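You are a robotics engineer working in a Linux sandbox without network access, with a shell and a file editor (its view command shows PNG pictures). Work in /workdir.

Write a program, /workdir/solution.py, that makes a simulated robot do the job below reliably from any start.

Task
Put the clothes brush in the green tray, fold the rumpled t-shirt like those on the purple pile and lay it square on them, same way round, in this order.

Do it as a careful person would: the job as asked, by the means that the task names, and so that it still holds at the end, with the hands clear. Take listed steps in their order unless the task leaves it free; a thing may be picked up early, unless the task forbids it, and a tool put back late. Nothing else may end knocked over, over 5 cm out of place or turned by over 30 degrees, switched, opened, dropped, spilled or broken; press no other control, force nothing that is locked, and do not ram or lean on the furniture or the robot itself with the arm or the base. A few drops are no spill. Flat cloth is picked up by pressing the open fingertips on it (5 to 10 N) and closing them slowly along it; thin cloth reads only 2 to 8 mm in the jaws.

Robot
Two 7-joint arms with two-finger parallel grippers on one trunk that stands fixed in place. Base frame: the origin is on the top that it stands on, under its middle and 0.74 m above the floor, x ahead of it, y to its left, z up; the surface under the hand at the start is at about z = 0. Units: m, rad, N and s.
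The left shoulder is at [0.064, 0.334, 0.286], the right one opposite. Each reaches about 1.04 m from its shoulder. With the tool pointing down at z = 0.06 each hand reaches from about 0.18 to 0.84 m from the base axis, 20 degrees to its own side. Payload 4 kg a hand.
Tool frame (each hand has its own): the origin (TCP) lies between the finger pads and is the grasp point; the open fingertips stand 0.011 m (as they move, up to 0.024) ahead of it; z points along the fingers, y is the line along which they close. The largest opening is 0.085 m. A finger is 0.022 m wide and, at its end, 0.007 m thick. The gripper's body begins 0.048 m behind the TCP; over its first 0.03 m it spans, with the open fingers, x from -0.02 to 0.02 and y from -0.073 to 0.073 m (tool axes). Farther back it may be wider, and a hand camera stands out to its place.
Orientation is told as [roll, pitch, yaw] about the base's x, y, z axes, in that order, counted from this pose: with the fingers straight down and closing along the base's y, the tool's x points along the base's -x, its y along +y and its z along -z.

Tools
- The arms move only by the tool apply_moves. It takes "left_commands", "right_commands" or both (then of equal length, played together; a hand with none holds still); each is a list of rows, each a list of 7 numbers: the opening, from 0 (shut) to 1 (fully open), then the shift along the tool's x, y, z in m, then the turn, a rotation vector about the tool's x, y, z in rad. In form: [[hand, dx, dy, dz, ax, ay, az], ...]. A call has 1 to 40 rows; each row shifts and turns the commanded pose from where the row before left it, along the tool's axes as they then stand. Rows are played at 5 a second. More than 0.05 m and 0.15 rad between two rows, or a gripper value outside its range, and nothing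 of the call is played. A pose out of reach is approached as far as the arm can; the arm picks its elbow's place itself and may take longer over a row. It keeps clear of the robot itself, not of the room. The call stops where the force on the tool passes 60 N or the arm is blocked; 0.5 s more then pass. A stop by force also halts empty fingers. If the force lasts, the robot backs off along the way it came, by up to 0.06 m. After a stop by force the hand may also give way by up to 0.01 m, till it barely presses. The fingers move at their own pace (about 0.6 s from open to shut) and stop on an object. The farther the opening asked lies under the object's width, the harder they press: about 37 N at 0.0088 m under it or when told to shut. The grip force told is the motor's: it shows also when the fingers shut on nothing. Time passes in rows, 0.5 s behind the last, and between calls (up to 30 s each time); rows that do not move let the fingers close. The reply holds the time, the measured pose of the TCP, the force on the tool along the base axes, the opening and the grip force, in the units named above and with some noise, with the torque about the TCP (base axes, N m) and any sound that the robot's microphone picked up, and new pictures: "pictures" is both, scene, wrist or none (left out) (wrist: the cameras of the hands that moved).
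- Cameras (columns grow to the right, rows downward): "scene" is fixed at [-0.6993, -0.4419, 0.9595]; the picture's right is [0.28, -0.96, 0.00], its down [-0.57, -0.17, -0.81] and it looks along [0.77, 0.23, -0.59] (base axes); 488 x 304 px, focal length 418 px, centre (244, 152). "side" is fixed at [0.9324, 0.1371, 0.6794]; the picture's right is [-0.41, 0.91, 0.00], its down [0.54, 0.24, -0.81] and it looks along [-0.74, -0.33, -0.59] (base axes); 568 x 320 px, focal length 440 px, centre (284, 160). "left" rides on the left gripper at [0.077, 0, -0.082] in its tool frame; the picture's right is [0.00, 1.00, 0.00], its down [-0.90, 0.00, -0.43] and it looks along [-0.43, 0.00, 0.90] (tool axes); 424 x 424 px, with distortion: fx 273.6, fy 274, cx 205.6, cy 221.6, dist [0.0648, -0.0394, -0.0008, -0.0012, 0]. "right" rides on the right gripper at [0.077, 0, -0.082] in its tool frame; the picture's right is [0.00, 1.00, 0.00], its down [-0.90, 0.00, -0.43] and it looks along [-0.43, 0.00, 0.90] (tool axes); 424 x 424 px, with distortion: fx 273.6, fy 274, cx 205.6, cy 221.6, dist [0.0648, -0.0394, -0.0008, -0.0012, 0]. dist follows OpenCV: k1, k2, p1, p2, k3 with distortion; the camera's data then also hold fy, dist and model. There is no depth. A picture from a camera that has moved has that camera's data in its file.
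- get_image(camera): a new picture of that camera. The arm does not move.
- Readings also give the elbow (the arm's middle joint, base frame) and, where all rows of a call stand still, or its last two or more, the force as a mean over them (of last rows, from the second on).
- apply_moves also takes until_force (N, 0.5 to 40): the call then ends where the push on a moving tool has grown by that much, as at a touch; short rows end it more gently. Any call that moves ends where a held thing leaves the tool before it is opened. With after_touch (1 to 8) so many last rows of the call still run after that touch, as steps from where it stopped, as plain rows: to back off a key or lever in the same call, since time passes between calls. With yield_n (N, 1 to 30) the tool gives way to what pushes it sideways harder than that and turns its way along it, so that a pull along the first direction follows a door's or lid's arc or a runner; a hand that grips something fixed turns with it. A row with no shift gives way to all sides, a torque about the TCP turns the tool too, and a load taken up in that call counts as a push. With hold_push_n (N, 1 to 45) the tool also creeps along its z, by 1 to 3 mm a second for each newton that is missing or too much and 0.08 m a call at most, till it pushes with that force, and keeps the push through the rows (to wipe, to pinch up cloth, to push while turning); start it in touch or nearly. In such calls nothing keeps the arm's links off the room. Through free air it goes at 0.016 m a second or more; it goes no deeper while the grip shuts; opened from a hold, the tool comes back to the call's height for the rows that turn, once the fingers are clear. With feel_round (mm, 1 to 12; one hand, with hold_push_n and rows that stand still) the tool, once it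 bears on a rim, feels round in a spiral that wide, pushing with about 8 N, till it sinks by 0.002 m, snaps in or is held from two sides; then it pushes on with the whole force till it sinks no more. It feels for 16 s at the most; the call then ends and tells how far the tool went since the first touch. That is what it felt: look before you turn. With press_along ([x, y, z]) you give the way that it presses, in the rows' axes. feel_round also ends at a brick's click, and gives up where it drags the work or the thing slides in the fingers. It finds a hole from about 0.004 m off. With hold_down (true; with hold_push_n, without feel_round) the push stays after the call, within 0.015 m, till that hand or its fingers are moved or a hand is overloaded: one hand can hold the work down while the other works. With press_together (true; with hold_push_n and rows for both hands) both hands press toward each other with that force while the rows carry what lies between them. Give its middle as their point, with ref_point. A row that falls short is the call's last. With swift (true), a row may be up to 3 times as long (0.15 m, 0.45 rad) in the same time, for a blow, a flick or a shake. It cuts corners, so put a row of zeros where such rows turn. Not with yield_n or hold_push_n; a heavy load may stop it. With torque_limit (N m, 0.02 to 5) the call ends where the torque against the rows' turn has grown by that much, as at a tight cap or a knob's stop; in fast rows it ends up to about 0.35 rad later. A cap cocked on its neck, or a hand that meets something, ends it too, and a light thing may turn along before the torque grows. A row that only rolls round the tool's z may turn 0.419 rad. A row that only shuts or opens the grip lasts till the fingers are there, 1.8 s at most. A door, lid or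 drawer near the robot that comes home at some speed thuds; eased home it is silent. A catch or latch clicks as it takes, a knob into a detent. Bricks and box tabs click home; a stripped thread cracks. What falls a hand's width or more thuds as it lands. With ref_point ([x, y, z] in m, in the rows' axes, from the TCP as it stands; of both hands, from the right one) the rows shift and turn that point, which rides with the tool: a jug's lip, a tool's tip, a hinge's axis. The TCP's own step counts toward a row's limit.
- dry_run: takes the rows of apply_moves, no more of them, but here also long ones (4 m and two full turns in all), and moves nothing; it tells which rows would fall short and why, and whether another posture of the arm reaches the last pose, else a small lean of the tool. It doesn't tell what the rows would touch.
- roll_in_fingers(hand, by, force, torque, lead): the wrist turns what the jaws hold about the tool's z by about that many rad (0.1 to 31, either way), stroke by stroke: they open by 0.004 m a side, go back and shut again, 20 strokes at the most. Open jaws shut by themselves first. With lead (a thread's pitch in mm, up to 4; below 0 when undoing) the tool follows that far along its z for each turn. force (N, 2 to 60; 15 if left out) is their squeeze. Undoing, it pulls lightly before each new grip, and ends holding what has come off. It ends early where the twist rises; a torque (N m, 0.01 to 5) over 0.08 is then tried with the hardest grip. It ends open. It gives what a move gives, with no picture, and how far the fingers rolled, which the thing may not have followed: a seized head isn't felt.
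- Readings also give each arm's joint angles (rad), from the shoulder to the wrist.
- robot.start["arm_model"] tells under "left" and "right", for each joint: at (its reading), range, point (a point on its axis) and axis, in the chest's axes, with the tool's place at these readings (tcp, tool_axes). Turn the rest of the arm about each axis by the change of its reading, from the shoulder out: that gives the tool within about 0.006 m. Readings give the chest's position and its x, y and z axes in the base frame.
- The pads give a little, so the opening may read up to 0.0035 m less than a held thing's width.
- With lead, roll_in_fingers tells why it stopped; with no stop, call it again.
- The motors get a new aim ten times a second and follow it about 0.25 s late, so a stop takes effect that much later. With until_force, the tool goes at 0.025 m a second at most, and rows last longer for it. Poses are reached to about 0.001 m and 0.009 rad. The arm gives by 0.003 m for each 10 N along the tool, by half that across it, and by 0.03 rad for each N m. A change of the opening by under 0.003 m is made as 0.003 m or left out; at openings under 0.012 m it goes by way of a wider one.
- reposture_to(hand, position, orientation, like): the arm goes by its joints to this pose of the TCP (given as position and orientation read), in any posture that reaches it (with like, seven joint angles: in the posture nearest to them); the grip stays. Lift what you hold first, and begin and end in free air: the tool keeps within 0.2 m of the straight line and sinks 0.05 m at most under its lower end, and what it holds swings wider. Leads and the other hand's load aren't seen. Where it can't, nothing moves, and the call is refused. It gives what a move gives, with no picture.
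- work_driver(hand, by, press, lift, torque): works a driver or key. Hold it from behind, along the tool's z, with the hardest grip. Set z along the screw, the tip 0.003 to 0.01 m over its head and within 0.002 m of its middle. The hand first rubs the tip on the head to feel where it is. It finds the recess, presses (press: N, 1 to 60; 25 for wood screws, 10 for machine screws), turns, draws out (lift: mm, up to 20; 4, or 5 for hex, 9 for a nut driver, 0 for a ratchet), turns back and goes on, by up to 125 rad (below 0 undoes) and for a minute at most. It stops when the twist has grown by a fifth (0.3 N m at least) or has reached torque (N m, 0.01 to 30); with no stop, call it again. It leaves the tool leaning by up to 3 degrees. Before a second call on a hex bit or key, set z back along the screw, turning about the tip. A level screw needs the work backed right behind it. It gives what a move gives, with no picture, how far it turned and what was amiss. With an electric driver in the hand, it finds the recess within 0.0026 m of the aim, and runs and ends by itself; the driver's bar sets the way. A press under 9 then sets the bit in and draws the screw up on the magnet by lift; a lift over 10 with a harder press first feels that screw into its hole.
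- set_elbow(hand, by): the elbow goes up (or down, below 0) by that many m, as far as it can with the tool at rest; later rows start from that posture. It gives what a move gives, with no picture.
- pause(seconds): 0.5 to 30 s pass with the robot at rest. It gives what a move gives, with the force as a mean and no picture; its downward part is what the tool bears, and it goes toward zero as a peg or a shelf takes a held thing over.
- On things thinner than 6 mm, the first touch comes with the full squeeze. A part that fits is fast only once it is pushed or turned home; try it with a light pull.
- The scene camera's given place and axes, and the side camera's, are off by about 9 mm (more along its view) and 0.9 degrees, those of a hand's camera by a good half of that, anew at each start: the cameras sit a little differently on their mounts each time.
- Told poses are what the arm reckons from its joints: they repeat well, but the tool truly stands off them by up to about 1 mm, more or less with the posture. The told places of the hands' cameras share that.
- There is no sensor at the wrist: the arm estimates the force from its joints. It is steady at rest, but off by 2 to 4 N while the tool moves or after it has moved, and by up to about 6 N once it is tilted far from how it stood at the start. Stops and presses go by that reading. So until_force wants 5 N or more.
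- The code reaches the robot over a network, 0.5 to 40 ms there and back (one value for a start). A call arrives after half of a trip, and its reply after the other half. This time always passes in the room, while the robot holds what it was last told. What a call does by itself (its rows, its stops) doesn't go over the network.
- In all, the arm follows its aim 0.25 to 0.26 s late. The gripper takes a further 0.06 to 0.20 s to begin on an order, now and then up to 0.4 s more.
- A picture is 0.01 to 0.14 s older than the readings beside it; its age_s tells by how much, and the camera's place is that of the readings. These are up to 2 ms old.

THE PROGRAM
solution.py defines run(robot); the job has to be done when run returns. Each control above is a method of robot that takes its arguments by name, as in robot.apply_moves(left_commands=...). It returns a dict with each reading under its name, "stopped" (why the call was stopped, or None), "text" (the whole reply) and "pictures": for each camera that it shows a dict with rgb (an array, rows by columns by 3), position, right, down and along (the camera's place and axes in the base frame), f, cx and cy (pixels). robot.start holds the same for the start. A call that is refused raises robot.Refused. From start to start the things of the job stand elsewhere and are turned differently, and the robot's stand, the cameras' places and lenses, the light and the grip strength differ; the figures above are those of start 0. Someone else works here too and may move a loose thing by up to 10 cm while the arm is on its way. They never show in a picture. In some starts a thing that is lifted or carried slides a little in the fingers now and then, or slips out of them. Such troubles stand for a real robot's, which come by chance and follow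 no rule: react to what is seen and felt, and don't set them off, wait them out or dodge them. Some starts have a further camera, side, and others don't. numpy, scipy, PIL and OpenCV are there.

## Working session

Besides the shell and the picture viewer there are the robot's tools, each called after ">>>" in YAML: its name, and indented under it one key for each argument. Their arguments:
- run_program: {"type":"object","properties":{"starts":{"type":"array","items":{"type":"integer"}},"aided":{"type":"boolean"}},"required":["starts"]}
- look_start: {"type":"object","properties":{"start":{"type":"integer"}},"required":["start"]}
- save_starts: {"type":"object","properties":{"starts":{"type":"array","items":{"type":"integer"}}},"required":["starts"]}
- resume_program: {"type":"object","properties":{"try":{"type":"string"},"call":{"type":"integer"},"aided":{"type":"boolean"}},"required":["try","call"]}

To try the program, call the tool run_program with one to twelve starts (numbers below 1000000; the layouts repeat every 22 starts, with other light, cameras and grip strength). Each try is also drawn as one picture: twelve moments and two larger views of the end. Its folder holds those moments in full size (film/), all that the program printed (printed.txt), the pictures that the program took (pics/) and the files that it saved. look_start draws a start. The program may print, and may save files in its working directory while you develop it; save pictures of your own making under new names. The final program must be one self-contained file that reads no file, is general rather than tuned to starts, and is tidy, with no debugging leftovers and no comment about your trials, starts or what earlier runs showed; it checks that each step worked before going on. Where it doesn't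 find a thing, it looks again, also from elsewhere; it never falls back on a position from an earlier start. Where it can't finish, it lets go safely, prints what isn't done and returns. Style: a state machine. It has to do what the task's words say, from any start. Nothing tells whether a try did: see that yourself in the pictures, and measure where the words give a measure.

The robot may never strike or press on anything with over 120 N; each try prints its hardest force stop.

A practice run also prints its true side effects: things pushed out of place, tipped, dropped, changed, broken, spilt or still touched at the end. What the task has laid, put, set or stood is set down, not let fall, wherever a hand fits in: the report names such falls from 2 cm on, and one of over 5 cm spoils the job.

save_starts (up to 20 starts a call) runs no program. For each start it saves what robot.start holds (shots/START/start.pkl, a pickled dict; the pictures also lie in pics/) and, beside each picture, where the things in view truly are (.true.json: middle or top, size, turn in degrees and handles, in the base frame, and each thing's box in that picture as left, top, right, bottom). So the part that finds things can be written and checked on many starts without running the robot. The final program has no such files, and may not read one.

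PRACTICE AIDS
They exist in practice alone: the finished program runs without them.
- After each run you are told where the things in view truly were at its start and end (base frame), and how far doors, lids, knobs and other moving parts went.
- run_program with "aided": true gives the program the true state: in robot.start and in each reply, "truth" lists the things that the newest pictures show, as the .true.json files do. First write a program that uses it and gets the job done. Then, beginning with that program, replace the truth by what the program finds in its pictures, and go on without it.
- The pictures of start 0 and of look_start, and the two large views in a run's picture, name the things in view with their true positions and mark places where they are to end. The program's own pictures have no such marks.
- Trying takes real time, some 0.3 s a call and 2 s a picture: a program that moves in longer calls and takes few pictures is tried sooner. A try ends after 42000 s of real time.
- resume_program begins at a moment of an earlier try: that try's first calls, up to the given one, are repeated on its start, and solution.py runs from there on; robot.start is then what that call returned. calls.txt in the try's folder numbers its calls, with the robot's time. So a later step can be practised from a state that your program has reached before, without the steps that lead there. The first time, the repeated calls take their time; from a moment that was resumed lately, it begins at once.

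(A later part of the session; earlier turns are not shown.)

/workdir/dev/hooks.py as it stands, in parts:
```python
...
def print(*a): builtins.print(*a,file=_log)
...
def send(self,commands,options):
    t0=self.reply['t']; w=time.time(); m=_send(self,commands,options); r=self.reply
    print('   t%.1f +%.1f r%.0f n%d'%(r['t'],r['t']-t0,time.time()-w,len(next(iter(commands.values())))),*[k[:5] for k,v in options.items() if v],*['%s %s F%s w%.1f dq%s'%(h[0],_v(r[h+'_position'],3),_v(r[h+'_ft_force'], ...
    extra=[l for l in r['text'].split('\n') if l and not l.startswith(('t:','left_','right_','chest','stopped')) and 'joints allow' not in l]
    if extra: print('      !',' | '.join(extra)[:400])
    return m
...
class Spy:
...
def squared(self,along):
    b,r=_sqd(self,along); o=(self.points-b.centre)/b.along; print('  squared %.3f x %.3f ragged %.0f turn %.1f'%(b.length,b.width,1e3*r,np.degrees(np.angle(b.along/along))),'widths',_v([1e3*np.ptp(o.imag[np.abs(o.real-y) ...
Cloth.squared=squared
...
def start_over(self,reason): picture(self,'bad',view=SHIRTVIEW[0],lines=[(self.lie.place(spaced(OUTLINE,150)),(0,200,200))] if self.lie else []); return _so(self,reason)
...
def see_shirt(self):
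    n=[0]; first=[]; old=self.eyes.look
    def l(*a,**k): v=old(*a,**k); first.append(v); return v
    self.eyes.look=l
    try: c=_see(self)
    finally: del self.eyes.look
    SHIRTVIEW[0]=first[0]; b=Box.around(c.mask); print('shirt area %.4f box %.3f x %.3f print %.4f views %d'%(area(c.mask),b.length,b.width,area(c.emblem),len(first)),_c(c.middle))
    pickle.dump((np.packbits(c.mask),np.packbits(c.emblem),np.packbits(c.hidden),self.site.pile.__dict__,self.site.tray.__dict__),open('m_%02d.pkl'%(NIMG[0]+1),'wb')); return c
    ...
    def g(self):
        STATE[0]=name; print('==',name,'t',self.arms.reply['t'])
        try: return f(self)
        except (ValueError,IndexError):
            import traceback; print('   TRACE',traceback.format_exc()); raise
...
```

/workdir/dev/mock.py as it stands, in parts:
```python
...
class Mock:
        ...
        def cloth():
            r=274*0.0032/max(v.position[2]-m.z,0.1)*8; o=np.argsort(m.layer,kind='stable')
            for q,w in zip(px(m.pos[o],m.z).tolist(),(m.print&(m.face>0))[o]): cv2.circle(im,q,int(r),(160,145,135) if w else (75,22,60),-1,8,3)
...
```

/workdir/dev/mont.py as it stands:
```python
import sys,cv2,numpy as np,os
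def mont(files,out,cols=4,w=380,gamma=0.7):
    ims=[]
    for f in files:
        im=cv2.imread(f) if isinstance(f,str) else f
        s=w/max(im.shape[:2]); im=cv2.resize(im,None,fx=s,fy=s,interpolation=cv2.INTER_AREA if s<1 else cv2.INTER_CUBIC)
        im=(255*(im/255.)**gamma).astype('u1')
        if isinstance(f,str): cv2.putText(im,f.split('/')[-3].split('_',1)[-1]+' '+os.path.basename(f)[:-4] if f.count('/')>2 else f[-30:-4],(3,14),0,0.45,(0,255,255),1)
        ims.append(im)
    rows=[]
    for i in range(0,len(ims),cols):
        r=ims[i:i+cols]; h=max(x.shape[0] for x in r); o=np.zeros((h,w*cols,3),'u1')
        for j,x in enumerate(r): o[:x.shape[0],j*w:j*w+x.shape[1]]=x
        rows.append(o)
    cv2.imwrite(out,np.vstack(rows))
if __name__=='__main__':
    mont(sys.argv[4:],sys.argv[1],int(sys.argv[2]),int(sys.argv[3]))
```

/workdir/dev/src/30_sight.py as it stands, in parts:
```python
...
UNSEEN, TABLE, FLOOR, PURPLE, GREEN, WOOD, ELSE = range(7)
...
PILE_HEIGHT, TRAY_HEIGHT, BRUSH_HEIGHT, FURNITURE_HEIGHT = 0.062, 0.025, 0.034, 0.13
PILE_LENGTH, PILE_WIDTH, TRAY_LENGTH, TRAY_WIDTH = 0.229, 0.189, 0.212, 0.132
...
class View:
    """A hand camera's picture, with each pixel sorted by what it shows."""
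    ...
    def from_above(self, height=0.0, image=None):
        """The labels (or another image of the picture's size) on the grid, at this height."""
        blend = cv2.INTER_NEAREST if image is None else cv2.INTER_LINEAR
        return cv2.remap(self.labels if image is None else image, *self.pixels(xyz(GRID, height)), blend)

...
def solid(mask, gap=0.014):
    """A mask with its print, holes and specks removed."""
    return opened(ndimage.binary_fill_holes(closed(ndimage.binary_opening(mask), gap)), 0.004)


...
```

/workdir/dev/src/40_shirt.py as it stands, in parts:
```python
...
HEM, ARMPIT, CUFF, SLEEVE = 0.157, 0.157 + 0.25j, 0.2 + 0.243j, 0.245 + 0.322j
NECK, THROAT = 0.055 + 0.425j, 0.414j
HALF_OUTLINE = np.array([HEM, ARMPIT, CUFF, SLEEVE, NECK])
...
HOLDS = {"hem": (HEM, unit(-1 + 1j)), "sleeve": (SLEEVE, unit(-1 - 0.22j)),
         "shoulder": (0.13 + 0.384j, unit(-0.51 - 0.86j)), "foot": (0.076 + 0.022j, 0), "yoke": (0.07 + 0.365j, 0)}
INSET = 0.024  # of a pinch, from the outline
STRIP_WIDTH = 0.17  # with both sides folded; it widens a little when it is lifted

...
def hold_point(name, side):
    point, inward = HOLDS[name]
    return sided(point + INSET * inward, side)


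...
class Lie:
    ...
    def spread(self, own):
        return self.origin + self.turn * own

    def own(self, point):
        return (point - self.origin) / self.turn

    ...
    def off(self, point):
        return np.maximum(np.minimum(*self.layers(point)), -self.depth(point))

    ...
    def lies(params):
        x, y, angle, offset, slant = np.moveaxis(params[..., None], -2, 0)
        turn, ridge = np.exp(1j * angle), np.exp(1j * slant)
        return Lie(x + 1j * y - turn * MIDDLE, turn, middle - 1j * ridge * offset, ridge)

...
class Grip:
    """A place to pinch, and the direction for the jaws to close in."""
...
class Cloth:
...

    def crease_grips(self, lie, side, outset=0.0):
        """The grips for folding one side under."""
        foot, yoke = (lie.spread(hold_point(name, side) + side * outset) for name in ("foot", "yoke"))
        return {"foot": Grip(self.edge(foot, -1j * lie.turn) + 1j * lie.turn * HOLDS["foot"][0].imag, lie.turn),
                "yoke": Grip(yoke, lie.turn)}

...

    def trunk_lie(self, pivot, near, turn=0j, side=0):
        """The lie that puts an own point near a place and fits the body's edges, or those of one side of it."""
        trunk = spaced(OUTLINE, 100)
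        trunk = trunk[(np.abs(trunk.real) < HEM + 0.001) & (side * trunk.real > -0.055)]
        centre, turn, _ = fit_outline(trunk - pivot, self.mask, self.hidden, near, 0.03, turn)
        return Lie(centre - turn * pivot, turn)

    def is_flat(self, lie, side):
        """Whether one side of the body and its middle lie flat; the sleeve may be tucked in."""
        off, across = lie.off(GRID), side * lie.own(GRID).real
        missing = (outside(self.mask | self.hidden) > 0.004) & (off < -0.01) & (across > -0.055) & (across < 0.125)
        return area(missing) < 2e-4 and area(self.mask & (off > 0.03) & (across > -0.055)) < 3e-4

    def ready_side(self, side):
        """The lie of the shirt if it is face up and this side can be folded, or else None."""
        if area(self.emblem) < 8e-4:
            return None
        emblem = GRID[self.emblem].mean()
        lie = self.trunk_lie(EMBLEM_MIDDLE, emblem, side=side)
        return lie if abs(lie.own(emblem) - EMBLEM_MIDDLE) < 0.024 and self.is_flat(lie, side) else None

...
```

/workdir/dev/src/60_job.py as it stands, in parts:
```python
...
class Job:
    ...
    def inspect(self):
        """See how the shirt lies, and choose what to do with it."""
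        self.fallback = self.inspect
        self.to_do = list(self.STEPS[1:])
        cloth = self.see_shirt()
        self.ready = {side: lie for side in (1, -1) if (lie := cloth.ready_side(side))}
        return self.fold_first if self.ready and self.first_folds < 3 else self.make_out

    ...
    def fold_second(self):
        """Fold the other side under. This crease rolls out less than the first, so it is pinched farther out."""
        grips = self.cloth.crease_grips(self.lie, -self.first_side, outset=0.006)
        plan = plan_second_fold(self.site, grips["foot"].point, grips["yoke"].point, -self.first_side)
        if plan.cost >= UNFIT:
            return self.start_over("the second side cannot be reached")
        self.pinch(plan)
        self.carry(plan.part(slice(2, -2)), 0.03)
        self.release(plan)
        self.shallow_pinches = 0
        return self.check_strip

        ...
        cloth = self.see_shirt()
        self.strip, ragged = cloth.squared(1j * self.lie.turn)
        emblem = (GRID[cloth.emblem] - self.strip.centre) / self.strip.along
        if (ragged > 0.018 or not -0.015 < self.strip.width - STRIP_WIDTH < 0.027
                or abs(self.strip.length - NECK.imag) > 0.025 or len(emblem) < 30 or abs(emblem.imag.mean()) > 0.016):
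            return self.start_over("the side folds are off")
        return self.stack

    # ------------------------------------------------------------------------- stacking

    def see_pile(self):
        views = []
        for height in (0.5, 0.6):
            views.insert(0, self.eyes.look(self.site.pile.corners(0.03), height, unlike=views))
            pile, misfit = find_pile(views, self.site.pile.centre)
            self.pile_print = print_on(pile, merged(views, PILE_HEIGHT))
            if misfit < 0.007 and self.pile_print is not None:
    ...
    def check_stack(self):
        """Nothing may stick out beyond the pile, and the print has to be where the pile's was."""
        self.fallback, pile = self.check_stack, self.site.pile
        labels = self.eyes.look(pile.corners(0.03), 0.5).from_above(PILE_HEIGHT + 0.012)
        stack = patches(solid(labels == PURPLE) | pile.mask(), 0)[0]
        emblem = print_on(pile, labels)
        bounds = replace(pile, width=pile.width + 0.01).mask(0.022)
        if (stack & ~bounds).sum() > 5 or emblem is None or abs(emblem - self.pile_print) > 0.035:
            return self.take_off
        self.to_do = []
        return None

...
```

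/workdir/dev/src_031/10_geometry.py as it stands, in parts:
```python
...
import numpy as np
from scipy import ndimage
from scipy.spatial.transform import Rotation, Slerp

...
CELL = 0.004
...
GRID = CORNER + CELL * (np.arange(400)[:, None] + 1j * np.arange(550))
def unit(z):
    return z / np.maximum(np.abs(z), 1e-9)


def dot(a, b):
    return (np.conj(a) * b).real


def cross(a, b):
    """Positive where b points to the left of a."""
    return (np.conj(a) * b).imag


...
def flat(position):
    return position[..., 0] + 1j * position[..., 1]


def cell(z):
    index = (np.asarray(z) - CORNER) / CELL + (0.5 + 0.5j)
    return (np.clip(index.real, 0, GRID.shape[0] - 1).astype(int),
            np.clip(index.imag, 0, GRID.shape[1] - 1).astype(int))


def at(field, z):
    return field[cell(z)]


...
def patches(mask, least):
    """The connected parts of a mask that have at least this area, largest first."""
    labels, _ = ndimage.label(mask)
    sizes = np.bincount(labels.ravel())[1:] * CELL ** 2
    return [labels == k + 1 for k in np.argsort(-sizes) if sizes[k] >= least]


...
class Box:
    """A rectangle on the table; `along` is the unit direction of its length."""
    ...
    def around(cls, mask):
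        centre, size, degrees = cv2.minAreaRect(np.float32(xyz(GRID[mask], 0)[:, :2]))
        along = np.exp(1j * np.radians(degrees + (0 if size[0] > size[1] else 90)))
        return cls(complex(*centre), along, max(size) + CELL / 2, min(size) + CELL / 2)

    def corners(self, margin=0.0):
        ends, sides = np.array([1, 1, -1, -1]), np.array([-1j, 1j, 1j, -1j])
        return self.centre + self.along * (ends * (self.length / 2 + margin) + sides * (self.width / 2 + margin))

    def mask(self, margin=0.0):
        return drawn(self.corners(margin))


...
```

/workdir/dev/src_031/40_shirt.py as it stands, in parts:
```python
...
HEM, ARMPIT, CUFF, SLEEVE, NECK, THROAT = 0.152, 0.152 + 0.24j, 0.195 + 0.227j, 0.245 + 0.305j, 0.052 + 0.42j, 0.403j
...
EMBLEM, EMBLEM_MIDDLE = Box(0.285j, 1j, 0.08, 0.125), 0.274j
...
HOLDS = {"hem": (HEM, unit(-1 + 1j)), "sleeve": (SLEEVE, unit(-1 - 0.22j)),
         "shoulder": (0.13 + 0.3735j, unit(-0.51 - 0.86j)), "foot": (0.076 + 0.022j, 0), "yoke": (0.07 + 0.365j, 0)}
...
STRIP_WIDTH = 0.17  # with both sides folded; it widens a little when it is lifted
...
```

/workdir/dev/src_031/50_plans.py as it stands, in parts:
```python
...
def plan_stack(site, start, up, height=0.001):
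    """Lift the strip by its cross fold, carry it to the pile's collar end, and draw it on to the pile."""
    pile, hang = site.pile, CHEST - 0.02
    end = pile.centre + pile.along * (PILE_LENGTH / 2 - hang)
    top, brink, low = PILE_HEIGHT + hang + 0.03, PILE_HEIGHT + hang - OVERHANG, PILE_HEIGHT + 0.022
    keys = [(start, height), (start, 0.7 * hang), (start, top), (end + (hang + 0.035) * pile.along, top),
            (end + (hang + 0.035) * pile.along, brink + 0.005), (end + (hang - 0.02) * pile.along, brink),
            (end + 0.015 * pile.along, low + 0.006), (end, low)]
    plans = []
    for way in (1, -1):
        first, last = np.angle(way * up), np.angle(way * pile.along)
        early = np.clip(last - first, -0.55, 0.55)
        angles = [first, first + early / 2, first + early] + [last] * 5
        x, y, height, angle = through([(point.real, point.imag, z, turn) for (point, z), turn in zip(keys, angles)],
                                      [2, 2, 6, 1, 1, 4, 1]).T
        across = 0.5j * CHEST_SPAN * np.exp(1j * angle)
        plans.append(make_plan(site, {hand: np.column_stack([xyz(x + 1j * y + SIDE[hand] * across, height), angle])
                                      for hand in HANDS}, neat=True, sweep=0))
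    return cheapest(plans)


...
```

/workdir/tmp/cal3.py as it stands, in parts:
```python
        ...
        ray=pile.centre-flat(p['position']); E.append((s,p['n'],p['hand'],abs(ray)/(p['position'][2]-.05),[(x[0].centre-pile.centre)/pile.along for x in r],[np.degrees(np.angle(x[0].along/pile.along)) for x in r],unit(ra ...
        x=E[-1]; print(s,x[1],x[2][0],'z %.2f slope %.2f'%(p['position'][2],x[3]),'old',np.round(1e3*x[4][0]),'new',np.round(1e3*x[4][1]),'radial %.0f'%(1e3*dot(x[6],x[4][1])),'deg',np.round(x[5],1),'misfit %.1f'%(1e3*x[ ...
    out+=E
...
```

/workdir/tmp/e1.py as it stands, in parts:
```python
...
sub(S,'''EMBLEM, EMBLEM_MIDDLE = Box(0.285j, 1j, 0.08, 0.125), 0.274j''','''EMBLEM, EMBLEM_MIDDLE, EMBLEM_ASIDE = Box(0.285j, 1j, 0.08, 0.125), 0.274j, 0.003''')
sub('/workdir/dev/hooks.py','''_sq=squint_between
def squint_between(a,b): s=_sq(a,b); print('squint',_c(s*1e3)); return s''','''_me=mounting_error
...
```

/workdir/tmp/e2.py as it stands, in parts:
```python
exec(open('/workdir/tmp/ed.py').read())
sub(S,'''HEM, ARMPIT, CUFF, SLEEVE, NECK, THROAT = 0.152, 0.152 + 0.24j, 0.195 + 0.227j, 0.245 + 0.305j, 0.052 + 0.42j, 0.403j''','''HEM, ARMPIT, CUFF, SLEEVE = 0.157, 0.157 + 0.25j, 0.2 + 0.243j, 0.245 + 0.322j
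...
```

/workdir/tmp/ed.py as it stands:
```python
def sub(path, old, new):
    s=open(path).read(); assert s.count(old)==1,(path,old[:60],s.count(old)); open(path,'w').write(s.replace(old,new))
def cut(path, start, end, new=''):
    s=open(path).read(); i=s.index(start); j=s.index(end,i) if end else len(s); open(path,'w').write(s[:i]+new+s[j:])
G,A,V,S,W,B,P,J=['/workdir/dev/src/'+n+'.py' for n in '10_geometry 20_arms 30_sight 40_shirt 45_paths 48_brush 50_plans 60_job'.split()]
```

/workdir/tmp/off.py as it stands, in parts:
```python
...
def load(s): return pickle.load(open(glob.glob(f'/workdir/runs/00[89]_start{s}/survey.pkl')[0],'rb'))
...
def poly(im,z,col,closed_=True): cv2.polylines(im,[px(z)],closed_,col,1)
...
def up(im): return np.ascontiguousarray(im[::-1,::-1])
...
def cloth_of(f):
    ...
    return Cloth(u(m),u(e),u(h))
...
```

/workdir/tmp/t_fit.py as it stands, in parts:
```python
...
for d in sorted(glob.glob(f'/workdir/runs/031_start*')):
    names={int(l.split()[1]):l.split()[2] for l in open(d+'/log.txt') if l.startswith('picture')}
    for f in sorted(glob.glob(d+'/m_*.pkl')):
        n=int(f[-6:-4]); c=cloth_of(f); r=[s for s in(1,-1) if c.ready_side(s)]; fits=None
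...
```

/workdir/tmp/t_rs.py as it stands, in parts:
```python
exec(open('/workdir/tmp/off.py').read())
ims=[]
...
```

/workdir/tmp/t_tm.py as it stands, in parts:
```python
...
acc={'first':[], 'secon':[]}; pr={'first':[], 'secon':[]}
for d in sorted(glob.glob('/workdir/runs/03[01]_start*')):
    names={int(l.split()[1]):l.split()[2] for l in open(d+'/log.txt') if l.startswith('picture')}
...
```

View /workdir/tmp/a.png

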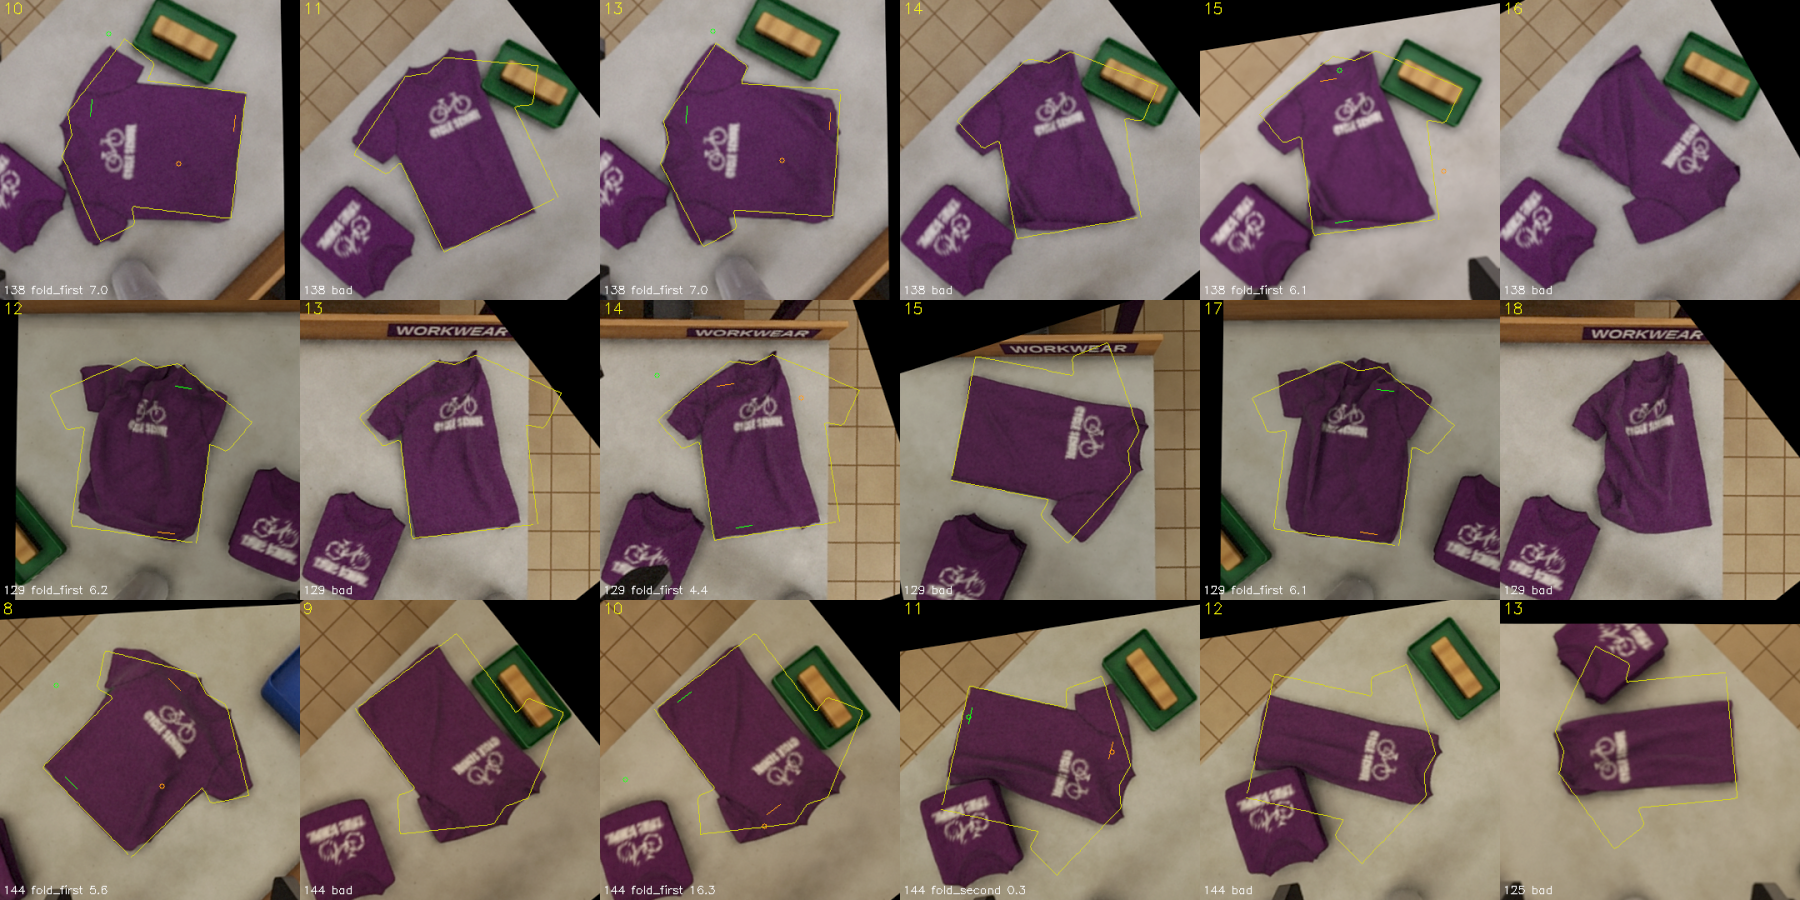

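```bash
cd /workdir; sed -i 's/NECK, THROAT = 0.055 + 0.425j, 0.414j/NECK, THROAT = 0.055 + 0.425j, 0.408j/' dev/src/40_shirt.py; cat > tmp/t_pw.py <<'EOF'
exec(open('/workdir/tmp/off.py').read())
for d in sorted(glob.glob(f'/workdir/runs/03[01]_start*')):
    names={int(l.split()[1]):l.split()[2] for l in open(d+'/log.txt') if l.startswith('picture')}
    out=[]
    for f in sorted(glob.glob(d+'/m_*.pkl')):
        n=int(f[-6:-4]); c=cloth_of(f)
        for s in (1,-1):
            lie=c.ready_side(s)
            if lie:
                o=lie.own(GRID[c.emblem]); out.append('%d:%s>%s %.0f(%.0f,%.0f)'%(n,names.get(n,'?').replace('spread_','').replace('fold_','')[:5],names.get(n+1,'?').replace('spread_','').replace('fold_','')[:3],1e3*np.ptp(o.real),1e3*o.real.mean()*s,1e3*o.imag.mean())); break
    print(d[-3:],' '.join(out),flush=True)
EOF
python3 tmp/t_pw.py
```

```text
110 13:first>sec 129(2,277) 14:secon>bad 124(1,284)
111 16:hehe>dra 127(-7,273)
112 6:hehe>fir 128(1,292) 7:first>sec 126(-7,272) 8:secon>bad 118(-9,273) 14:first>sec 126(-10,271) 15:secon>sta 124(-9,279)
114 7:first>sec 125(8,281) 8:secon>sta 124(-4,288)
115 15:secon>sta 123(3,274)
116 11:hehe>heh 122(1,269) 14:hehe>fir 128(14,264) 15:first>hes 124(3,268) 16:hesl>fir 133(-4,273) 17:first>sec 139(-4,280) 18:secon>bad 128(-3,271)
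117 4:first>bad 120(6,283) 5:bad>slh 119(-1,282) 6:slhe>fir 122(-2,282) 7:first>sec 125(-4,279) 8:secon>sta 119(-2,281)
118 21:first>bad 130(5,281) 22:bad>slh 127(-7,288) 23:slhe>fir 127(-7,287) 24:first>? 130(3,275)
119 9:first>bad 130(-0,278) 17:first>bad 129(-5,264) 19:?>? 112(13,276)
120 6:first>bad 128(-12,284) 7:bad>dra 122(-9,291) 8:draw_>ope 123(-12,288) 11:hehe>fir 214(0,275) 12:first>bad 123(-6,267) 13:bad>heh 121(-15,276) 14:hehe>heh 121(-14,277) 15:hehe>dra 128(-14,278)
121 5:shsh>fir 127(-2,266) 6:first>sec 128(-0,283) 7:secon>sta 124(-4,281)
122 6:draw_>ope 124(-6,271) 10:hehe>dra 116(7,278)
123 12:first>sec 124(-1,277) 13:secon>sta 122(-6,274)
124 8:first>sec 125(-1,271) 9:secon>sta 124(-4,281)
125 5:first>bad 225(-1,286) 6:bad>slh 125(-10,294) 7:slhe>fir 126(-10,294) 8:first>bad 130(-5,279) 9:bad>heh 125(-11,290) 10:hehe>fir 125(-10,290) 11:first>sec 93(-3,263) 12:secon>bad 121(18,284) 21:first>sec 126(2,271) 22:secon>sta 123(-7,285)
126 6:first>sec 124(1,265) 7:secon>sta 120(-3,276)
127 6:first>sec 127(-13,272) 7:secon>sta 120(-7,277)
128 10:first>sec 119(1,266) 11:secon>sta 116(4,272)
129 5:hehe>heh 125(-17,272) 9:first>bad 130(-13,282) 10:bad>heh 129(-16,287) 11:hehe>fir 128(-11,279) 12:first>bad 90(3,275) 13:bad>fir 199(9,279) 14:first>bad 117(9,276) 15:bad>heh 127(-14,285) 16:hehe>fir 127(-13,285) 17:first>bad 107(-5,274) 23:first>sec 125(-2,275) 24:secon>sta 121(-1,287)
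130 6:first>sec 124(-2,285) 7:secon>sta 121(8,278)
131 
132 6:first>sec 126(12,299) 7:secon>bad 124(11,299) 16:first>sec 124(-1,271) 17:secon>sta 120(-3,277)
138 10:first>bad 129(-16,277) 11:bad>slh 127(0,279) 12:slhe>fir 127(0,279) 13:first>bad 129(1,270) 14:bad>fir 123(2,274) 20:first>sec 129(-12,269) 21:secon>sta 130(-9,273)
144 4:hehe>fir 129(-12,268) 5:first>bad 130(-14,272) 6:bad>hes 133(-16,277) 7:hesl>fir 130(-11,280) 8:first>bad 232(-0,283) 9:bad>fir 126(-10,279) 10:first>sec 129(-9,278) 11:secon>bad 113(2,280) 19:first>bad 124(-9,267) 20:bad>fir 131(-4,275) 21:first>sec 129(-4,274) 22:secon>bad 118(-1,272)
```

```bash
cd /workdir; cat > tmp/e3.py <<'EOF'
exec(open('/workdir/tmp/ed.py').read())
sub(G,'from scipy import ndimage\n','from scipy import ndimage, stats\n')
sub(S,'"foot": (0.076 + 0.022j, 0), "yoke": (0.07 + 0.365j, 0)}','"foot": (0.078 + 0.022j, 0), "yoke": (0.072 + 0.37j, 0)}')
sub(S,'STRIP_WIDTH = 0.17 ','STRIP_WIDTH = 0.162 ')
cut(S,'    def crease_grips','    def trunk_lie','''    def crease_grips(self, lie, side, last=False):
        """The grips for folding one side under. The `last` side makes up for the other being wide or narrow."""
        points = {}
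        for name in ("foot", "yoke"):
            own = hold_point(name, side)
            if last:
                opposite = lie.own(self.edge(lie.spread(hold_point(name, -side)), -side * lie.turn))
                own += 0.6 * side * np.clip(STRIP_WIDTH / 2 - abs(opposite.real), -0.016, 0.01)
            points[name] = lie.spread(own)
        points["foot"] = self.edge(points["foot"], -1j * lie.turn) + 1j * lie.turn * HOLDS["foot"][0].imag
        return {name: Grip(point, lie.turn) for name, point in points.items()}

    def squared(self, along):
        """A strip's box, with its axis near `along`, and how far its long edges bulge out of straight lines."""
        for _ in range(3):
            offsets = (self.points - self.middle) / along
            start, end = np.quantile(offsets.real, [0.002, 0.998])
            places = np.linspace(start + 0.02, end - 0.035, 16)
            lines, bulges = [], []
            for side in (1, -1):
                edge = side * np.array([(side * offsets.imag[np.abs(offsets.real - x) < 0.008]).max() for x in places])
                seen = ~at(self.hidden, self.middle + along * (places + 1j * (edge + side * 0.01)))
                seen |= seen.sum() < 5
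                lines.append(np.polyval(stats.siegelslopes(edge[seen], places[seen]), places))
                bulges.append(seen * side * (edge - lines[-1]))
            slope, shift = np.polyfit(places, np.mean(lines, 0), 1)
            box = Box(self.middle + along * ((start + end) / 2 * (1 + 1j * slope) + 1j * shift),
                      along * unit(1 + 1j * slope), end - start + CELL / 2, np.max(lines[0] - lines[1]))
            along = box.along
        return box, np.array(bulges)

    def neat_strip(self, along):
        """The box of the shirt, collar towards `along`, if both its sides are neatly folded; or else None."""
        box, bulges = self.squared(along)
        emblem = (GRID[self.emblem] - box.centre) / box.along
        straight = bulges.max() < 0.015 and bulges.min() > -0.03 and bulges[:, 7:].min() > -0.016
        sized = -0.016 < box.width - STRIP_WIDTH < 0.025 and abs(box.length - NECK.imag) < 0.025
        centred = len(emblem) > 30 and abs(emblem.imag.mean() - EMBLEM_ASIDE) < 0.017
        return box if straight and sized and centred else None

''')
sub(S,'''        return lie if abs(lie.own(emblem) - EMBLEM_MIDDLE) < 0.024 and self.is_flat(lie, side) else None''','''        pleated = np.ptp(lie.own(GRID[self.emblem]).real) < 0.88 * EMBLEM.width
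        in_place = abs(lie.own(emblem) - EMBLEM_MIDDLE) < 0.026
        return lie if in_place and not pleated and self.is_flat(lie, side) else None''')
sub(J,'''        """Fold the other side under. This crease rolls out less than the first, so it is pinched farther out."""
        grips = self.cloth.crease_grips(self.lie, -self.first_side, outset=0.006)''','''        """Fold the other side under, where the shirt lies."""
        grips = self.cloth.crease_grips(self.lie, -self.first_side, last=True)''')
cut(J,'''        cloth = self.see_shirt()
        self.strip, ragged''','''    # ------------------------------------------------------------------------- stacking''','''        self.strip = self.see_shirt().neat_strip(1j * self.lie.turn)
        return self.stack if self.strip else self.start_over("the side folds are off")

''')
sub(P,'''    end = pile.centre + pile.along * (PILE_LENGTH / 2 - hang)''','''    end = pile.centre - pile.along * (PILE_LENGTH / 2 - 0.03)  # the cross fold rolls out when it is let go''')
sub(J,'''        if (stack & ~bounds).sum() > 5 or emblem is None or abs(emblem - self.pile_print) > 0.035:''','''        width = np.ptp(np.quantile(cross(pile.along, GRID[stack]), [0.001, 0.999]))
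        if (stack & ~bounds).sum() > 5 or width > PILE_WIDTH + 0.028 or emblem is None \\
                or abs(emblem - self.pile_print) > 0.035:''')
sub('/workdir/dev/hooks.py',"ragged %.0f turn %.1f'%(b.length,b.width,1e3*r,","ragged %.0f/%.0f turn %.1f'%(b.length,b.width,1e3*r.max(),1e3*r.min(),")
EOF
python3 tmp/e3.py; cat > tmp/t_sq.py <<'EOF'
exec(open('/workdir/tmp/off.py').read())
for d in sorted(glob.glob(f'/workdir/runs/03[01]_start*')):
    names={int(l.split()[1]):l.split()[2] for l in open(d+'/log.txt') if l.startswith('picture')}
    for n in names:
        if names[n]=='fold_second' and glob.glob(d+'/m_%02d.pkl'%(n+1)):
            c=cloth_of(d+'/m_%02d.pkl'%(n+1)); b=Box.around(c.mask); a=b.along*np.sign(dot(b.along,GRID[c.emblem].mean()-b.centre)); b,r=c.squared(a)
            c0=cloth_of(d+'/m_%02d.pkl'%n); ch=[np.round(1e3*s*np.array([l.own(g.point).real for g in c0.crease_grips(l,s,True).values()])) for s in(1,-1) if (l:=c0.ready_side(s))]
            print(d[-3:],n+1,names.get(n+1),'%.0f x %.0f bulge %.0f %.0f %.0f'%(1e3*b.length,1e3*b.width,1e3*r.max(),1e3*r.min(),1e3*r[:,7:].min()),'print %.0f'%(1e3*((GRID[c.emblem]-b.centre)/b.along).imag.mean()),bool(c.neat_strip(a)),ch)
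EOF
python3 tmp/t_sq.py; cat > tmp/t_af.py <<'EOF'
exec(open('/workdir/tmp/off.py').read())
for f in sorted(glob.glob('/workdir/runs/031_start*/p_*after.pkl')):
    p,ax,lab,pile=pickle.load(open(f,'rb')); pile=Box(**pile); v=View.__new__(View); v.picture,v.axes,v.labels,v.position=p,ax,lab,np.array(p['position'])
    L=v.from_above(PILE_HEIGHT+.012); st=patches(solid(L==PURPLE)|pile.mask(),0)[0]; st2=patches(solid(L==PURPLE)&solid(np.isin(v.from_above(.01),(PURPLE,UNSEEN)))|pile.mask(),0)[0]
    print(f[-25:],'slope %.2f'%(abs(flat(v.position)-pile.centre)/.43),[np.round(1e3*np.quantile(cross(pile.along,GRID[s]-pile.centre),[.001,.999])) for s in(st,st2)])
EOF
python3 tmp/t_af.py
```

```text
110 15 bad 426 x 198 bulge 22 -2 -2 print 2 False [array([68., 68.])]
112 9 bad 410 x 183 bulge 6 -2 -2 print 4 True [array([71., 64.])]
112 16 stack 417 x 188 bulge 8 -3 -1 print 7 False [array([74., 66.])]
114 9 stack 430 x 186 bulge 4 -2 -2 print 2 True [array([68., 70.])]
115 16 stack 427 x 177 bulge 5 -4 -4 print 7 True [array([76., 62.])]
116 19 bad 427 x 195 bulge 7 -3 -3 print 0 False [array([70., 62.])]
117 9 stack 427 x 178 bulge 4 -3 -3 print 1 True [array([73., 69.])]
121 8 stack 424 x 182 bulge 4 -3 -3 print 3 True [array([69., 64.])]
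123 14 stack 433 x 172 bulge 9 -4 -4 print 4 True [array([84., 64.])]
124 10 stack 430 x 181 bulge 4 -5 -5 print -6 True [array([72., 66.])]
125 13 bad 426 x 201 bulge 2 -5 -5 print 12 False [array([69., 73.])]
125 23 stack 435 x 175 bulge 6 -2 -2 print -2 True [array([77., 65.])]
126 8 stack 427 x 172 bulge 6 -6 -6 print 0 True [array([78., 68.])]
127 8 stack 427 x 191 bulge 2 -2 -2 print 9 False [array([76., 72.])]
128 12 stack 433 x 170 bulge 9 -2 -2 print 3 True [array([74., 71.])]
129 25 stack 428 x 173 bulge 7 -2 -2 print 6 True [array([71., 67.])]
130 8 stack 419 x 175 bulge 8 -2 -2 print -6 True [array([74., 71.])]
132 8 bad 426 x 183 bulge 11 -16 -6 print 1 True [array([81., 78.])]
132 18 stack 434 x 174 bulge 4 -3 -3 print 2 True [array([76., 62.])]
138 22 stack 427 x 173 bulge 5 -1 -1 print 3 True [array([74., 62.])]
144 12 bad 434 x 180 bulge 4 -2 -2 print 0 True [array([82., 63.])]
144 23 bad 436 x 160 bulge 21 -2 -2 print -4 False [array([73., 74.])]
1_start123/p_14_after.pkl slope 0.20 [array([-125.,   94.]), array([-125.,   94.])]
1_start124/p_10_after.pkl slope 0.40 [array([-108.,   95.]), array([-108.,   95.])]
1_start125/p_23_after.pkl slope 0.26 [array([-111.,   95.]), array([-111.,   95.])]
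1_start126/p_08_after.pkl slope 0.35 [array([-94., 113.]), array([-94., 113.])]
1_start127/p_08_after.pkl slope 0.41 [array([-102.,  106.]), array([-102.,  106.])]
1_start128/p_12_after.pkl slope 0.23 [array([-101.,  108.]), array([-101.,  108.])]
1_start129/p_25_after.pkl slope 0.16 [array([-96., 107.]), array([-96., 107.])]
1_start130/p_08_after.pkl slope 0.64 [array([-94., 113.]), array([-94., 113.])]
1_start132/p_18_after.pkl slope 0.44 [array([-107.,  102.]), array([-107.,  102.])]
1_start138/p_22_after.pkl slope 0.15 [array([-107.,   94.]), array([-107.,   94.])]
```

```bash
cd /workdir; cat > tmp/e4.py <<'EOF'
exec(open('/workdir/tmp/ed.py').read())
sub(S,'''along * unit(1 + 1j * slope), end - start + CELL / 2, np.max(lines[0] - lines[1]))''','''along * unit(1 + 1j * slope), end - start + CELL / 2, np.max(lines[0] - lines[1] + sum(bulges)))''')
sub(S,'box.width - STRIP_WIDTH < 0.025','box.width - STRIP_WIDTH < 0.029')
EOF
python3 tmp/e4.py; python3 - <<'EOF'
exec(open('/workdir/tmp/off.py').read())
ims=[]
for s,n in((144,23),(144,12),(132,8)):
    c=cloth_of(f'/workdir/runs/031_start{s}/m_{n:02d}.pkl'); im=np.full(GRID.shape+(3,),200,'u1'); im[c.hidden]=120; im[c.mask]=(160,100,160); im[c.emblem]=255
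    b=Box.around(c.mask); a=b.along*np.sign(dot(b.along,GRID[c.emblem].mean()-b.centre)); b,r=c.squared(a); poly(im,b.corners(),(0,255,255)); print(np.round(r*1e3))
    i,j=cell(c.middle); ims+=[cv2.resize(up(im[max(i-90,0):i+90,j-90:j+90]),None,fx=2,fy=2,interpolation=cv2.INTER_NEAREST),cv2.imread(f'/workdir/runs/031_start{s}/d_{n:02d}.png')]
mont(ims,'/workdir/tmp/a.png',6,300,0.7)
EOF
```

```text
[[ 1.  0. -0. -1. -0.  0.  1.  0. -0. -1. -1. -2. -0.  2.  1.  0.]
 [21. -0. -0.  0.  0.  0.  0. -2.  0. -1.  0. -0.  2.  1. -1. -0.]]
[[ 1.  0. -0. -1. -1.  1.  0. -0. -1. -2. -1. -1.  2.  4.  3.  2.]
 [-0. -0.  0.  0.  0.  0. -1.  1. -0.  1.  1.  1. -1.  0. -2. -2.]]
[[-16.   0.   1.   2.   1.  -0.  -4.  -5.  -5.  -2.  -6.  -3.   3.   8.  10.  11.]
 [ -1.   2.   0.  -1.   0.   2.   1.  -1.  -2.  -2.  -0.   1.  -0.  -2.   2.   4.]]
```

View /workdir/tmp/a.png

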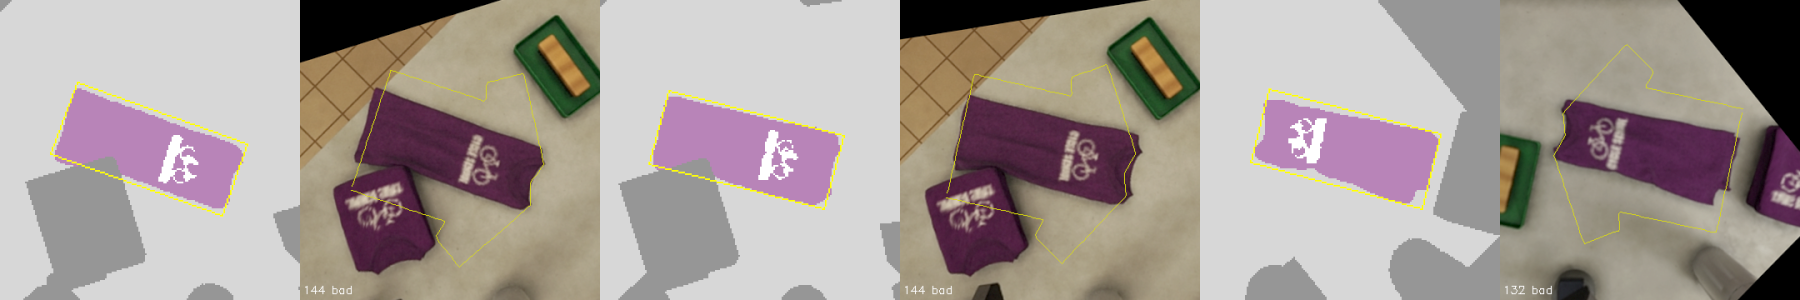

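```bash
cd /workdir; cat dev/mockall.sh; sed -n 1,200p dev/mock.py | cut -c1-240
```

```text
#!/bin/bash
printf '%s\n' "$@" | xargs -P2 -n1 env OMP_NUM_THREADS=1 OPENBLAS_NUM_THREADS=1 python3 /workdir/dev/mock.py 2>&1 | cut -c1-400
# geometric stand-in for robot and cloth: checks logic, row limits, reach and clearances
import sys,os,pickle,json,copy,glob,builtins,traceback
s=int(sys.argv[1]); d=f'/workdir/tmp/m_start{s}'; os.makedirs(d,exist_ok=True); os.chdir(d)
for f in glob.glob('*'): os.remove(f)
sys.path.insert(0,'/workdir'); import importlib.util
spec=importlib.util.spec_from_file_location('sol','/workdir/solution.py'); sol=importlib.util.module_from_spec(spec); sys.modules['sol']=sol; spec.loader.exec_module(sol); globals().update({k:v for k,v in vars(sol).items() if not k.startswi
rng=np.random.default_rng(s); L=s%22; SLIP=float(os.environ.get('SLIP',0))
S=pickle.load(open('/workdir/tmp/sites_plain.pkl','rb'))[L]
class Mock:
    class Refused(Exception): pass
    def __init__(m):
        m.start=pickle.load(open(f'/workdir/shots/{L}/start.pkl','rb')); m.st={k:v for k,v in m.start.items() if k!='pictures'}; m.st['text']=''
        m.p={h:np.array(m.st[h+'_position']) for h in HANDS}; m.R={h:Rotation.from_euler('xyz',m.st[h+'_orientation']).as_matrix()@POINTING_DOWN for h in HANDS}
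        m.pile=Box(*S['pile'],0.229,0.189); m.tray=Box(*S['tray'],0.21,0.13); m.brush=Box(*S['brush'],0.15,0.042); m.bz=0.096; m.bh=None
        m.own=GRID[OFF_SHIRT<0]; m.pos=S['heap']+0.12*unit(m.own-MIDDLE)*np.abs(np.sin(m.own.real*17+m.own.imag*11))*(0.8+0.2*np.cos(3*np.angle(m.own-MIDDLE))); m.face=-np.ones(len(m.own)); m.layer=np.zeros(len(m.own)); m.z=0.004; m.folds=0
        m.held={}; m.path={}; m.sq={h:complex(*rng.normal(0,0.007,2)) for h in HANDS}; print('true squint',{h:np.round(v*1e3,1) for h,v in m.sq.items()})
        tex=cv2.GaussianBlur(rng.normal(size=GRID.shape),(0,0),2)*20; bg=np.where(S['surface'][...,None],[160,150,130],np.where(S['furniture'][...,None],[110,60,25],[140,105,65]))+tex[...,None]; m.bg=bg.clip(0,255).astype('u1')
        m.print=at(EMBLEM.mask(),m.own)&((m.own.imag<0.268)|(rng.random(len(m.own))<0.35)); m.bad=0
    def apply_moves(m,swift=False,until_force=None,**kw):
        hs=[h for h in HANDS if h+'_commands' in kw]; n=len(kw[hs[0]+'_commands']); assert 0<n<=40 and all(len(kw[h+'_commands'])==n for h in hs); m.st['stopped']=None
        for i in range(n):
            Q={}
            for h in hs:
                r=kw[h+'_commands'][i]; k=3 if swift else 1
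                assert 0<=r[0]<=1 and np.linalg.norm(r[1:4])<=0.05*k and np.linalg.norm(r[4:])<=0.15*k,(h,i,r,swift)
                m.p[h]=m.p[h]+m.R[h]@r[1:4]; m.R[h]=m.R[h]@Rotation.from_rotvec(r[4:]).as_matrix()
                q,c=posture(h,m.p[h],m.R[h]); old=np.array(m.st[h+'_joint angles'])*JOINT_SIGNS[h]; q[6]+=2*np.pi*np.round((old[6]-q[6])/2/np.pi)
                if c>1.6 and m.st['t']>3 or abs(q[6])>3.05 or m.p[h][2]<0.017: print('BAD pose',h,np.round(m.p[h],3),np.round(q,2),c); m.bad+=1
                m.st[h+'_joint angles']=q*JOINT_SIGNS[h]; m.grip(h,r[0]*0.085)
            g=gap_between(*[body(h,np.array(m.st[h+'_joint angles'])*JOINT_SIGNS[h]) for h in HANDS])
            if g<0.01: print('BAD gap',g); m.bad+=1
            if m.held and rng.random()<SLIP and all(m.p[h][2]>0.06 for h in m.held):
                h=list(m.held)[0]; del m.held[h]; m.st[h+'_grip_width']=0.; m.st['stopped']='slip'; m.folds=0; m.pos=flat(m.p[h])+0.1*unit(m.own-MIDDLE)*np.abs(np.sin(m.own.real*17+m.own.imag*11)); break
        for h in hs: m.st[h+'_position']=m.p[h].tolist(); m.st[h+'_orientation']=Rotation.from_matrix(m.R[h]@POINTING_DOWN.T).as_euler('xyz').tolist()
        if m.held and all(m.open[h] for h in m.held): m.drop()
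        m.st['t']+=0.5+0.2*n; return dict(m.st)
    def reposture_to(m,hand,position,orientation,like):
        q=np.array(like)*JOINT_SIGNS[hand]; path=np.linspace(np.array(m.st[hand+'_joint angles'])*JOINT_SIGNS[hand],q,12)
        g=gap_between(body(hand,path),body(OTHER[hand],np.array(m.st[OTHER[hand]+'_joint angles'])*JOINT_SIGNS[OTHER[hand]])).min()
        if g<0.005 or abs(q[6])>3.05: print('BAD reposture',g,q); m.bad+=1
        m.p[hand]=np.array(position); m.R[hand]=Rotation.from_euler('xyz',orientation).as_matrix()@POINTING_DOWN
        m.st.update({hand+'_position':position,hand+'_orientation':orientation,hand+'_joint angles':like,'stopped':None}); m.st['t']+=3; return dict(m.st)
    open={}
    def grip(m,h,w):
        p=m.p[h]; was=m.st[h+'_grip_width']; m.open[h]=w>0.02; p=p+0.01*m.R[h][:,2]*[1,1,0]; yaw=np.angle(flat(m.R[h][:,1]))
        if m.bh==h:
            m.brush=replace(m.brush,centre=flat(p),along=1j*np.exp(1j*yaw)); m.bz=p[2]+0.009
            if w>0.045: m.bh=None; m.bz=0.038
            else: w=0.0416
        elif w<0.04<was and abs(flat(p)-m.brush.centre)<0.02 and abs(p[2]-m.bz)<0.02: m.bh=h; w=0.0416
        if w<0.003:
            k=np.abs(m.pos-flat(p))<0.012
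            if h not in m.held and p[2]<0.06+m.z and k.any() and was>0.003: m.held[h]=np.flatnonzero(k)[np.argmin(np.abs(m.pos[k]-flat(p)))]; m.path[h]=[]
            if h in m.held: w=0.005; m.path[h].append((flat(p),p[2],yaw))
        m.st[h+'_grip_width']=w
    def drop(m):
        P={h:np.array(m.path[h]) for h in m.held}; H_=dict(m.held); m.held={}; h=list(P)[0]; a=P[h]; top=a[:,1].real.max(); end=a[-1,0]
        if top<0.045: return
        far=a[np.abs(a[:,0]-end)>0.05]; back=unit(far[-1,0]-end) if len(far) else 1
        if len(P)==2: (l0,l1),(r0,r1)=[P[h][[0,-1],0] for h in HANDS]; own=m.own[list(H_.values())]
        if len(P)==2 and (np.abs(np.abs(own.real)-0.082)<0.025).all() and abs(own[0].imag-own[1].imag)>0.3 or m.folds==2 and len(P)==2:
            E=unit(l1-r1); rel=(m.pos-(l0+r0)/2)*E/unit(l0-r0); k=dot(back,rel)<0
            rel[k]=mirror(rel[k],0,E); m.face[k]*=-1; m.layer[k]=2*m.layer.min()-1-m.layer[k]; m.folds+=1; m.pos=(l1+r1)/2+rel
            if m.folds==3: m.z=0.074; m.pos=m.pos-0.02*back
        elif len(P)==1:
            r=m.own-m.own[H_[h]]; m.pos=end+back*(np.abs(r)+1j*0.07*np.sin(4*np.angle(r))*np.minimum(np.abs(r)/0.2,1)*np.minimum((np.abs(r).max()-np.abs(r))/0.1+0.2,1)); m.face=np.sign(np.cos(4*np.angle(r))); m.layer=np.angle(r); m.folds=0;
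        else:
            l,r=m.own[H_['left']],m.own[H_['right']]; A,B=P['left'][-1,0],P['right'][-1,0]; w=(m.own-(l+r)/2)/unit(l-r); E=unit(A-B); sd=np.sign(cross(E,back))
            v=w.imag*np.sign(w.imag.mean()); v=np.where(v.min()>-0.06,v,np.abs(v))
            m.pos=(A+B)/2-0.015*back+E*w.real*np.clip(abs(A-B)/abs(l-r),0,1)+1j*E*sd*v; m.face=sd*np.where(v==w.imag,1,-1); m.layer=np.sign(w.imag); m.folds=0
    def get_image(m,camera):
        R=m.R[camera]; p=dict(m.start['pictures'][camera]); c,sn=np.cos(CAMERA_PITCH),np.sin(CAMERA_PITCH); p.update(position=m.p[camera]+R@CAMERA_IN_TOOL,right=R[:,1],down=R@[-c,0,-sn],along=R@[-sn,0,c])
        e=m.sq[camera]; al=p['along']+e.real*p['right']-e.imag*p['down']; al/=np.linalg.norm(al); ri=np.cross(p['down'],al); ri/=np.linalg.norm(ri); v=View.__new__(View); v.picture=p; v.position=p['position']; v.axes=np.array([ri,np.cross(a
        K=np.array([[p['f'],0,p['cx']],[0,p['fy'],p['cy']],[0,0,1.]]); n=cv2.undistortPoints(np.stack(np.meshgrid(np.arange(424.),np.arange(424.)),-1).reshape(-1,1,2),K,np.array(p['dist']))[:,0]
        d=np.c_[n,np.ones(len(n))]@v.axes; z=(flat(v.position-d*v.position[2]/np.minimum(d[:,2:],-0.01))-CORNER)/CELL
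        im=cv2.remap(m.bg,np.float32(z.imag).reshape(424,424),np.float32(z.real).reshape(424,424),cv2.INTER_LINEAR,borderValue=(140,105,65))
        def px(z,h): return np.int32(np.round(np.stack(v.pixels(xyz(z,h)),-1)*8))
        def vis(z,h): return (xyz(np.mean(z),h)-v.position)@v.axes[2]>0.08
        def prism(z,lo,hi,col):
            for h in np.linspace(lo,hi,6):
                if vis(z,h): cv2.fillPoly(im,[px(spaced(z,60),h)],col,cv2.LINE_AA,3)
        def cloth():
            r=274*0.0032/max(v.position[2]-m.z,0.1)*8; o=np.argsort(m.layer,kind='stable')
            for q,w in zip(px(m.pos[o],m.z).tolist(),(m.print&(m.face>0))[o]): cv2.circle(im,q,int(r),(160,145,135) if w else (75,22,60),-1,8,3)
        prism(m.tray.corners(),0,0.025,(35,90,35))
        if m.z<0.05: cloth()
        prism(m.pile.centre+m.pile.along*PILE_OUTLINE,0,0.06,(75,22,60)); prism(Box(m.pile.centre-0.06*m.pile.along,m.pile.along,0.02,0.12).corners(),0.06,0.06,(160,145,135))
        if m.z>=0.05: cloth()
        prism(m.brush.corners(),m.bz-0.01,m.bz,(190,125,52))
        p['rgb']=(im+rng.normal(0,2,im.shape)).clip(0,255).astype('u1'); return {'pictures':{camera:p},'stopped':None}
m=Mock()
try: sol.run(m)
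except Exception: builtins.print(traceback.format_exc()[-900:])
log=open('log.txt').read().split('\n'); ab={'draw_out':'D','open_strip':'O','spread':'S','fold_first':'F','fold_second':'G','take_off':'X','stack':'T'}
own=(m.pos-m.pile.centre)/m.pile.along; neck=own[np.abs(m.own-0.4j)<0.01].mean()
builtins.print(s,'t%.0f'%m.st['t'],'bad',m.bad,' '.join(ab.get(l.split()[2],l.split()[2][7:])+l.split()[3] for l in log if l.startswith('picture') and len(l.split())>3),'|',[l[:60] for l in log if ': ' in l and not l.startswith((' ','true')
```

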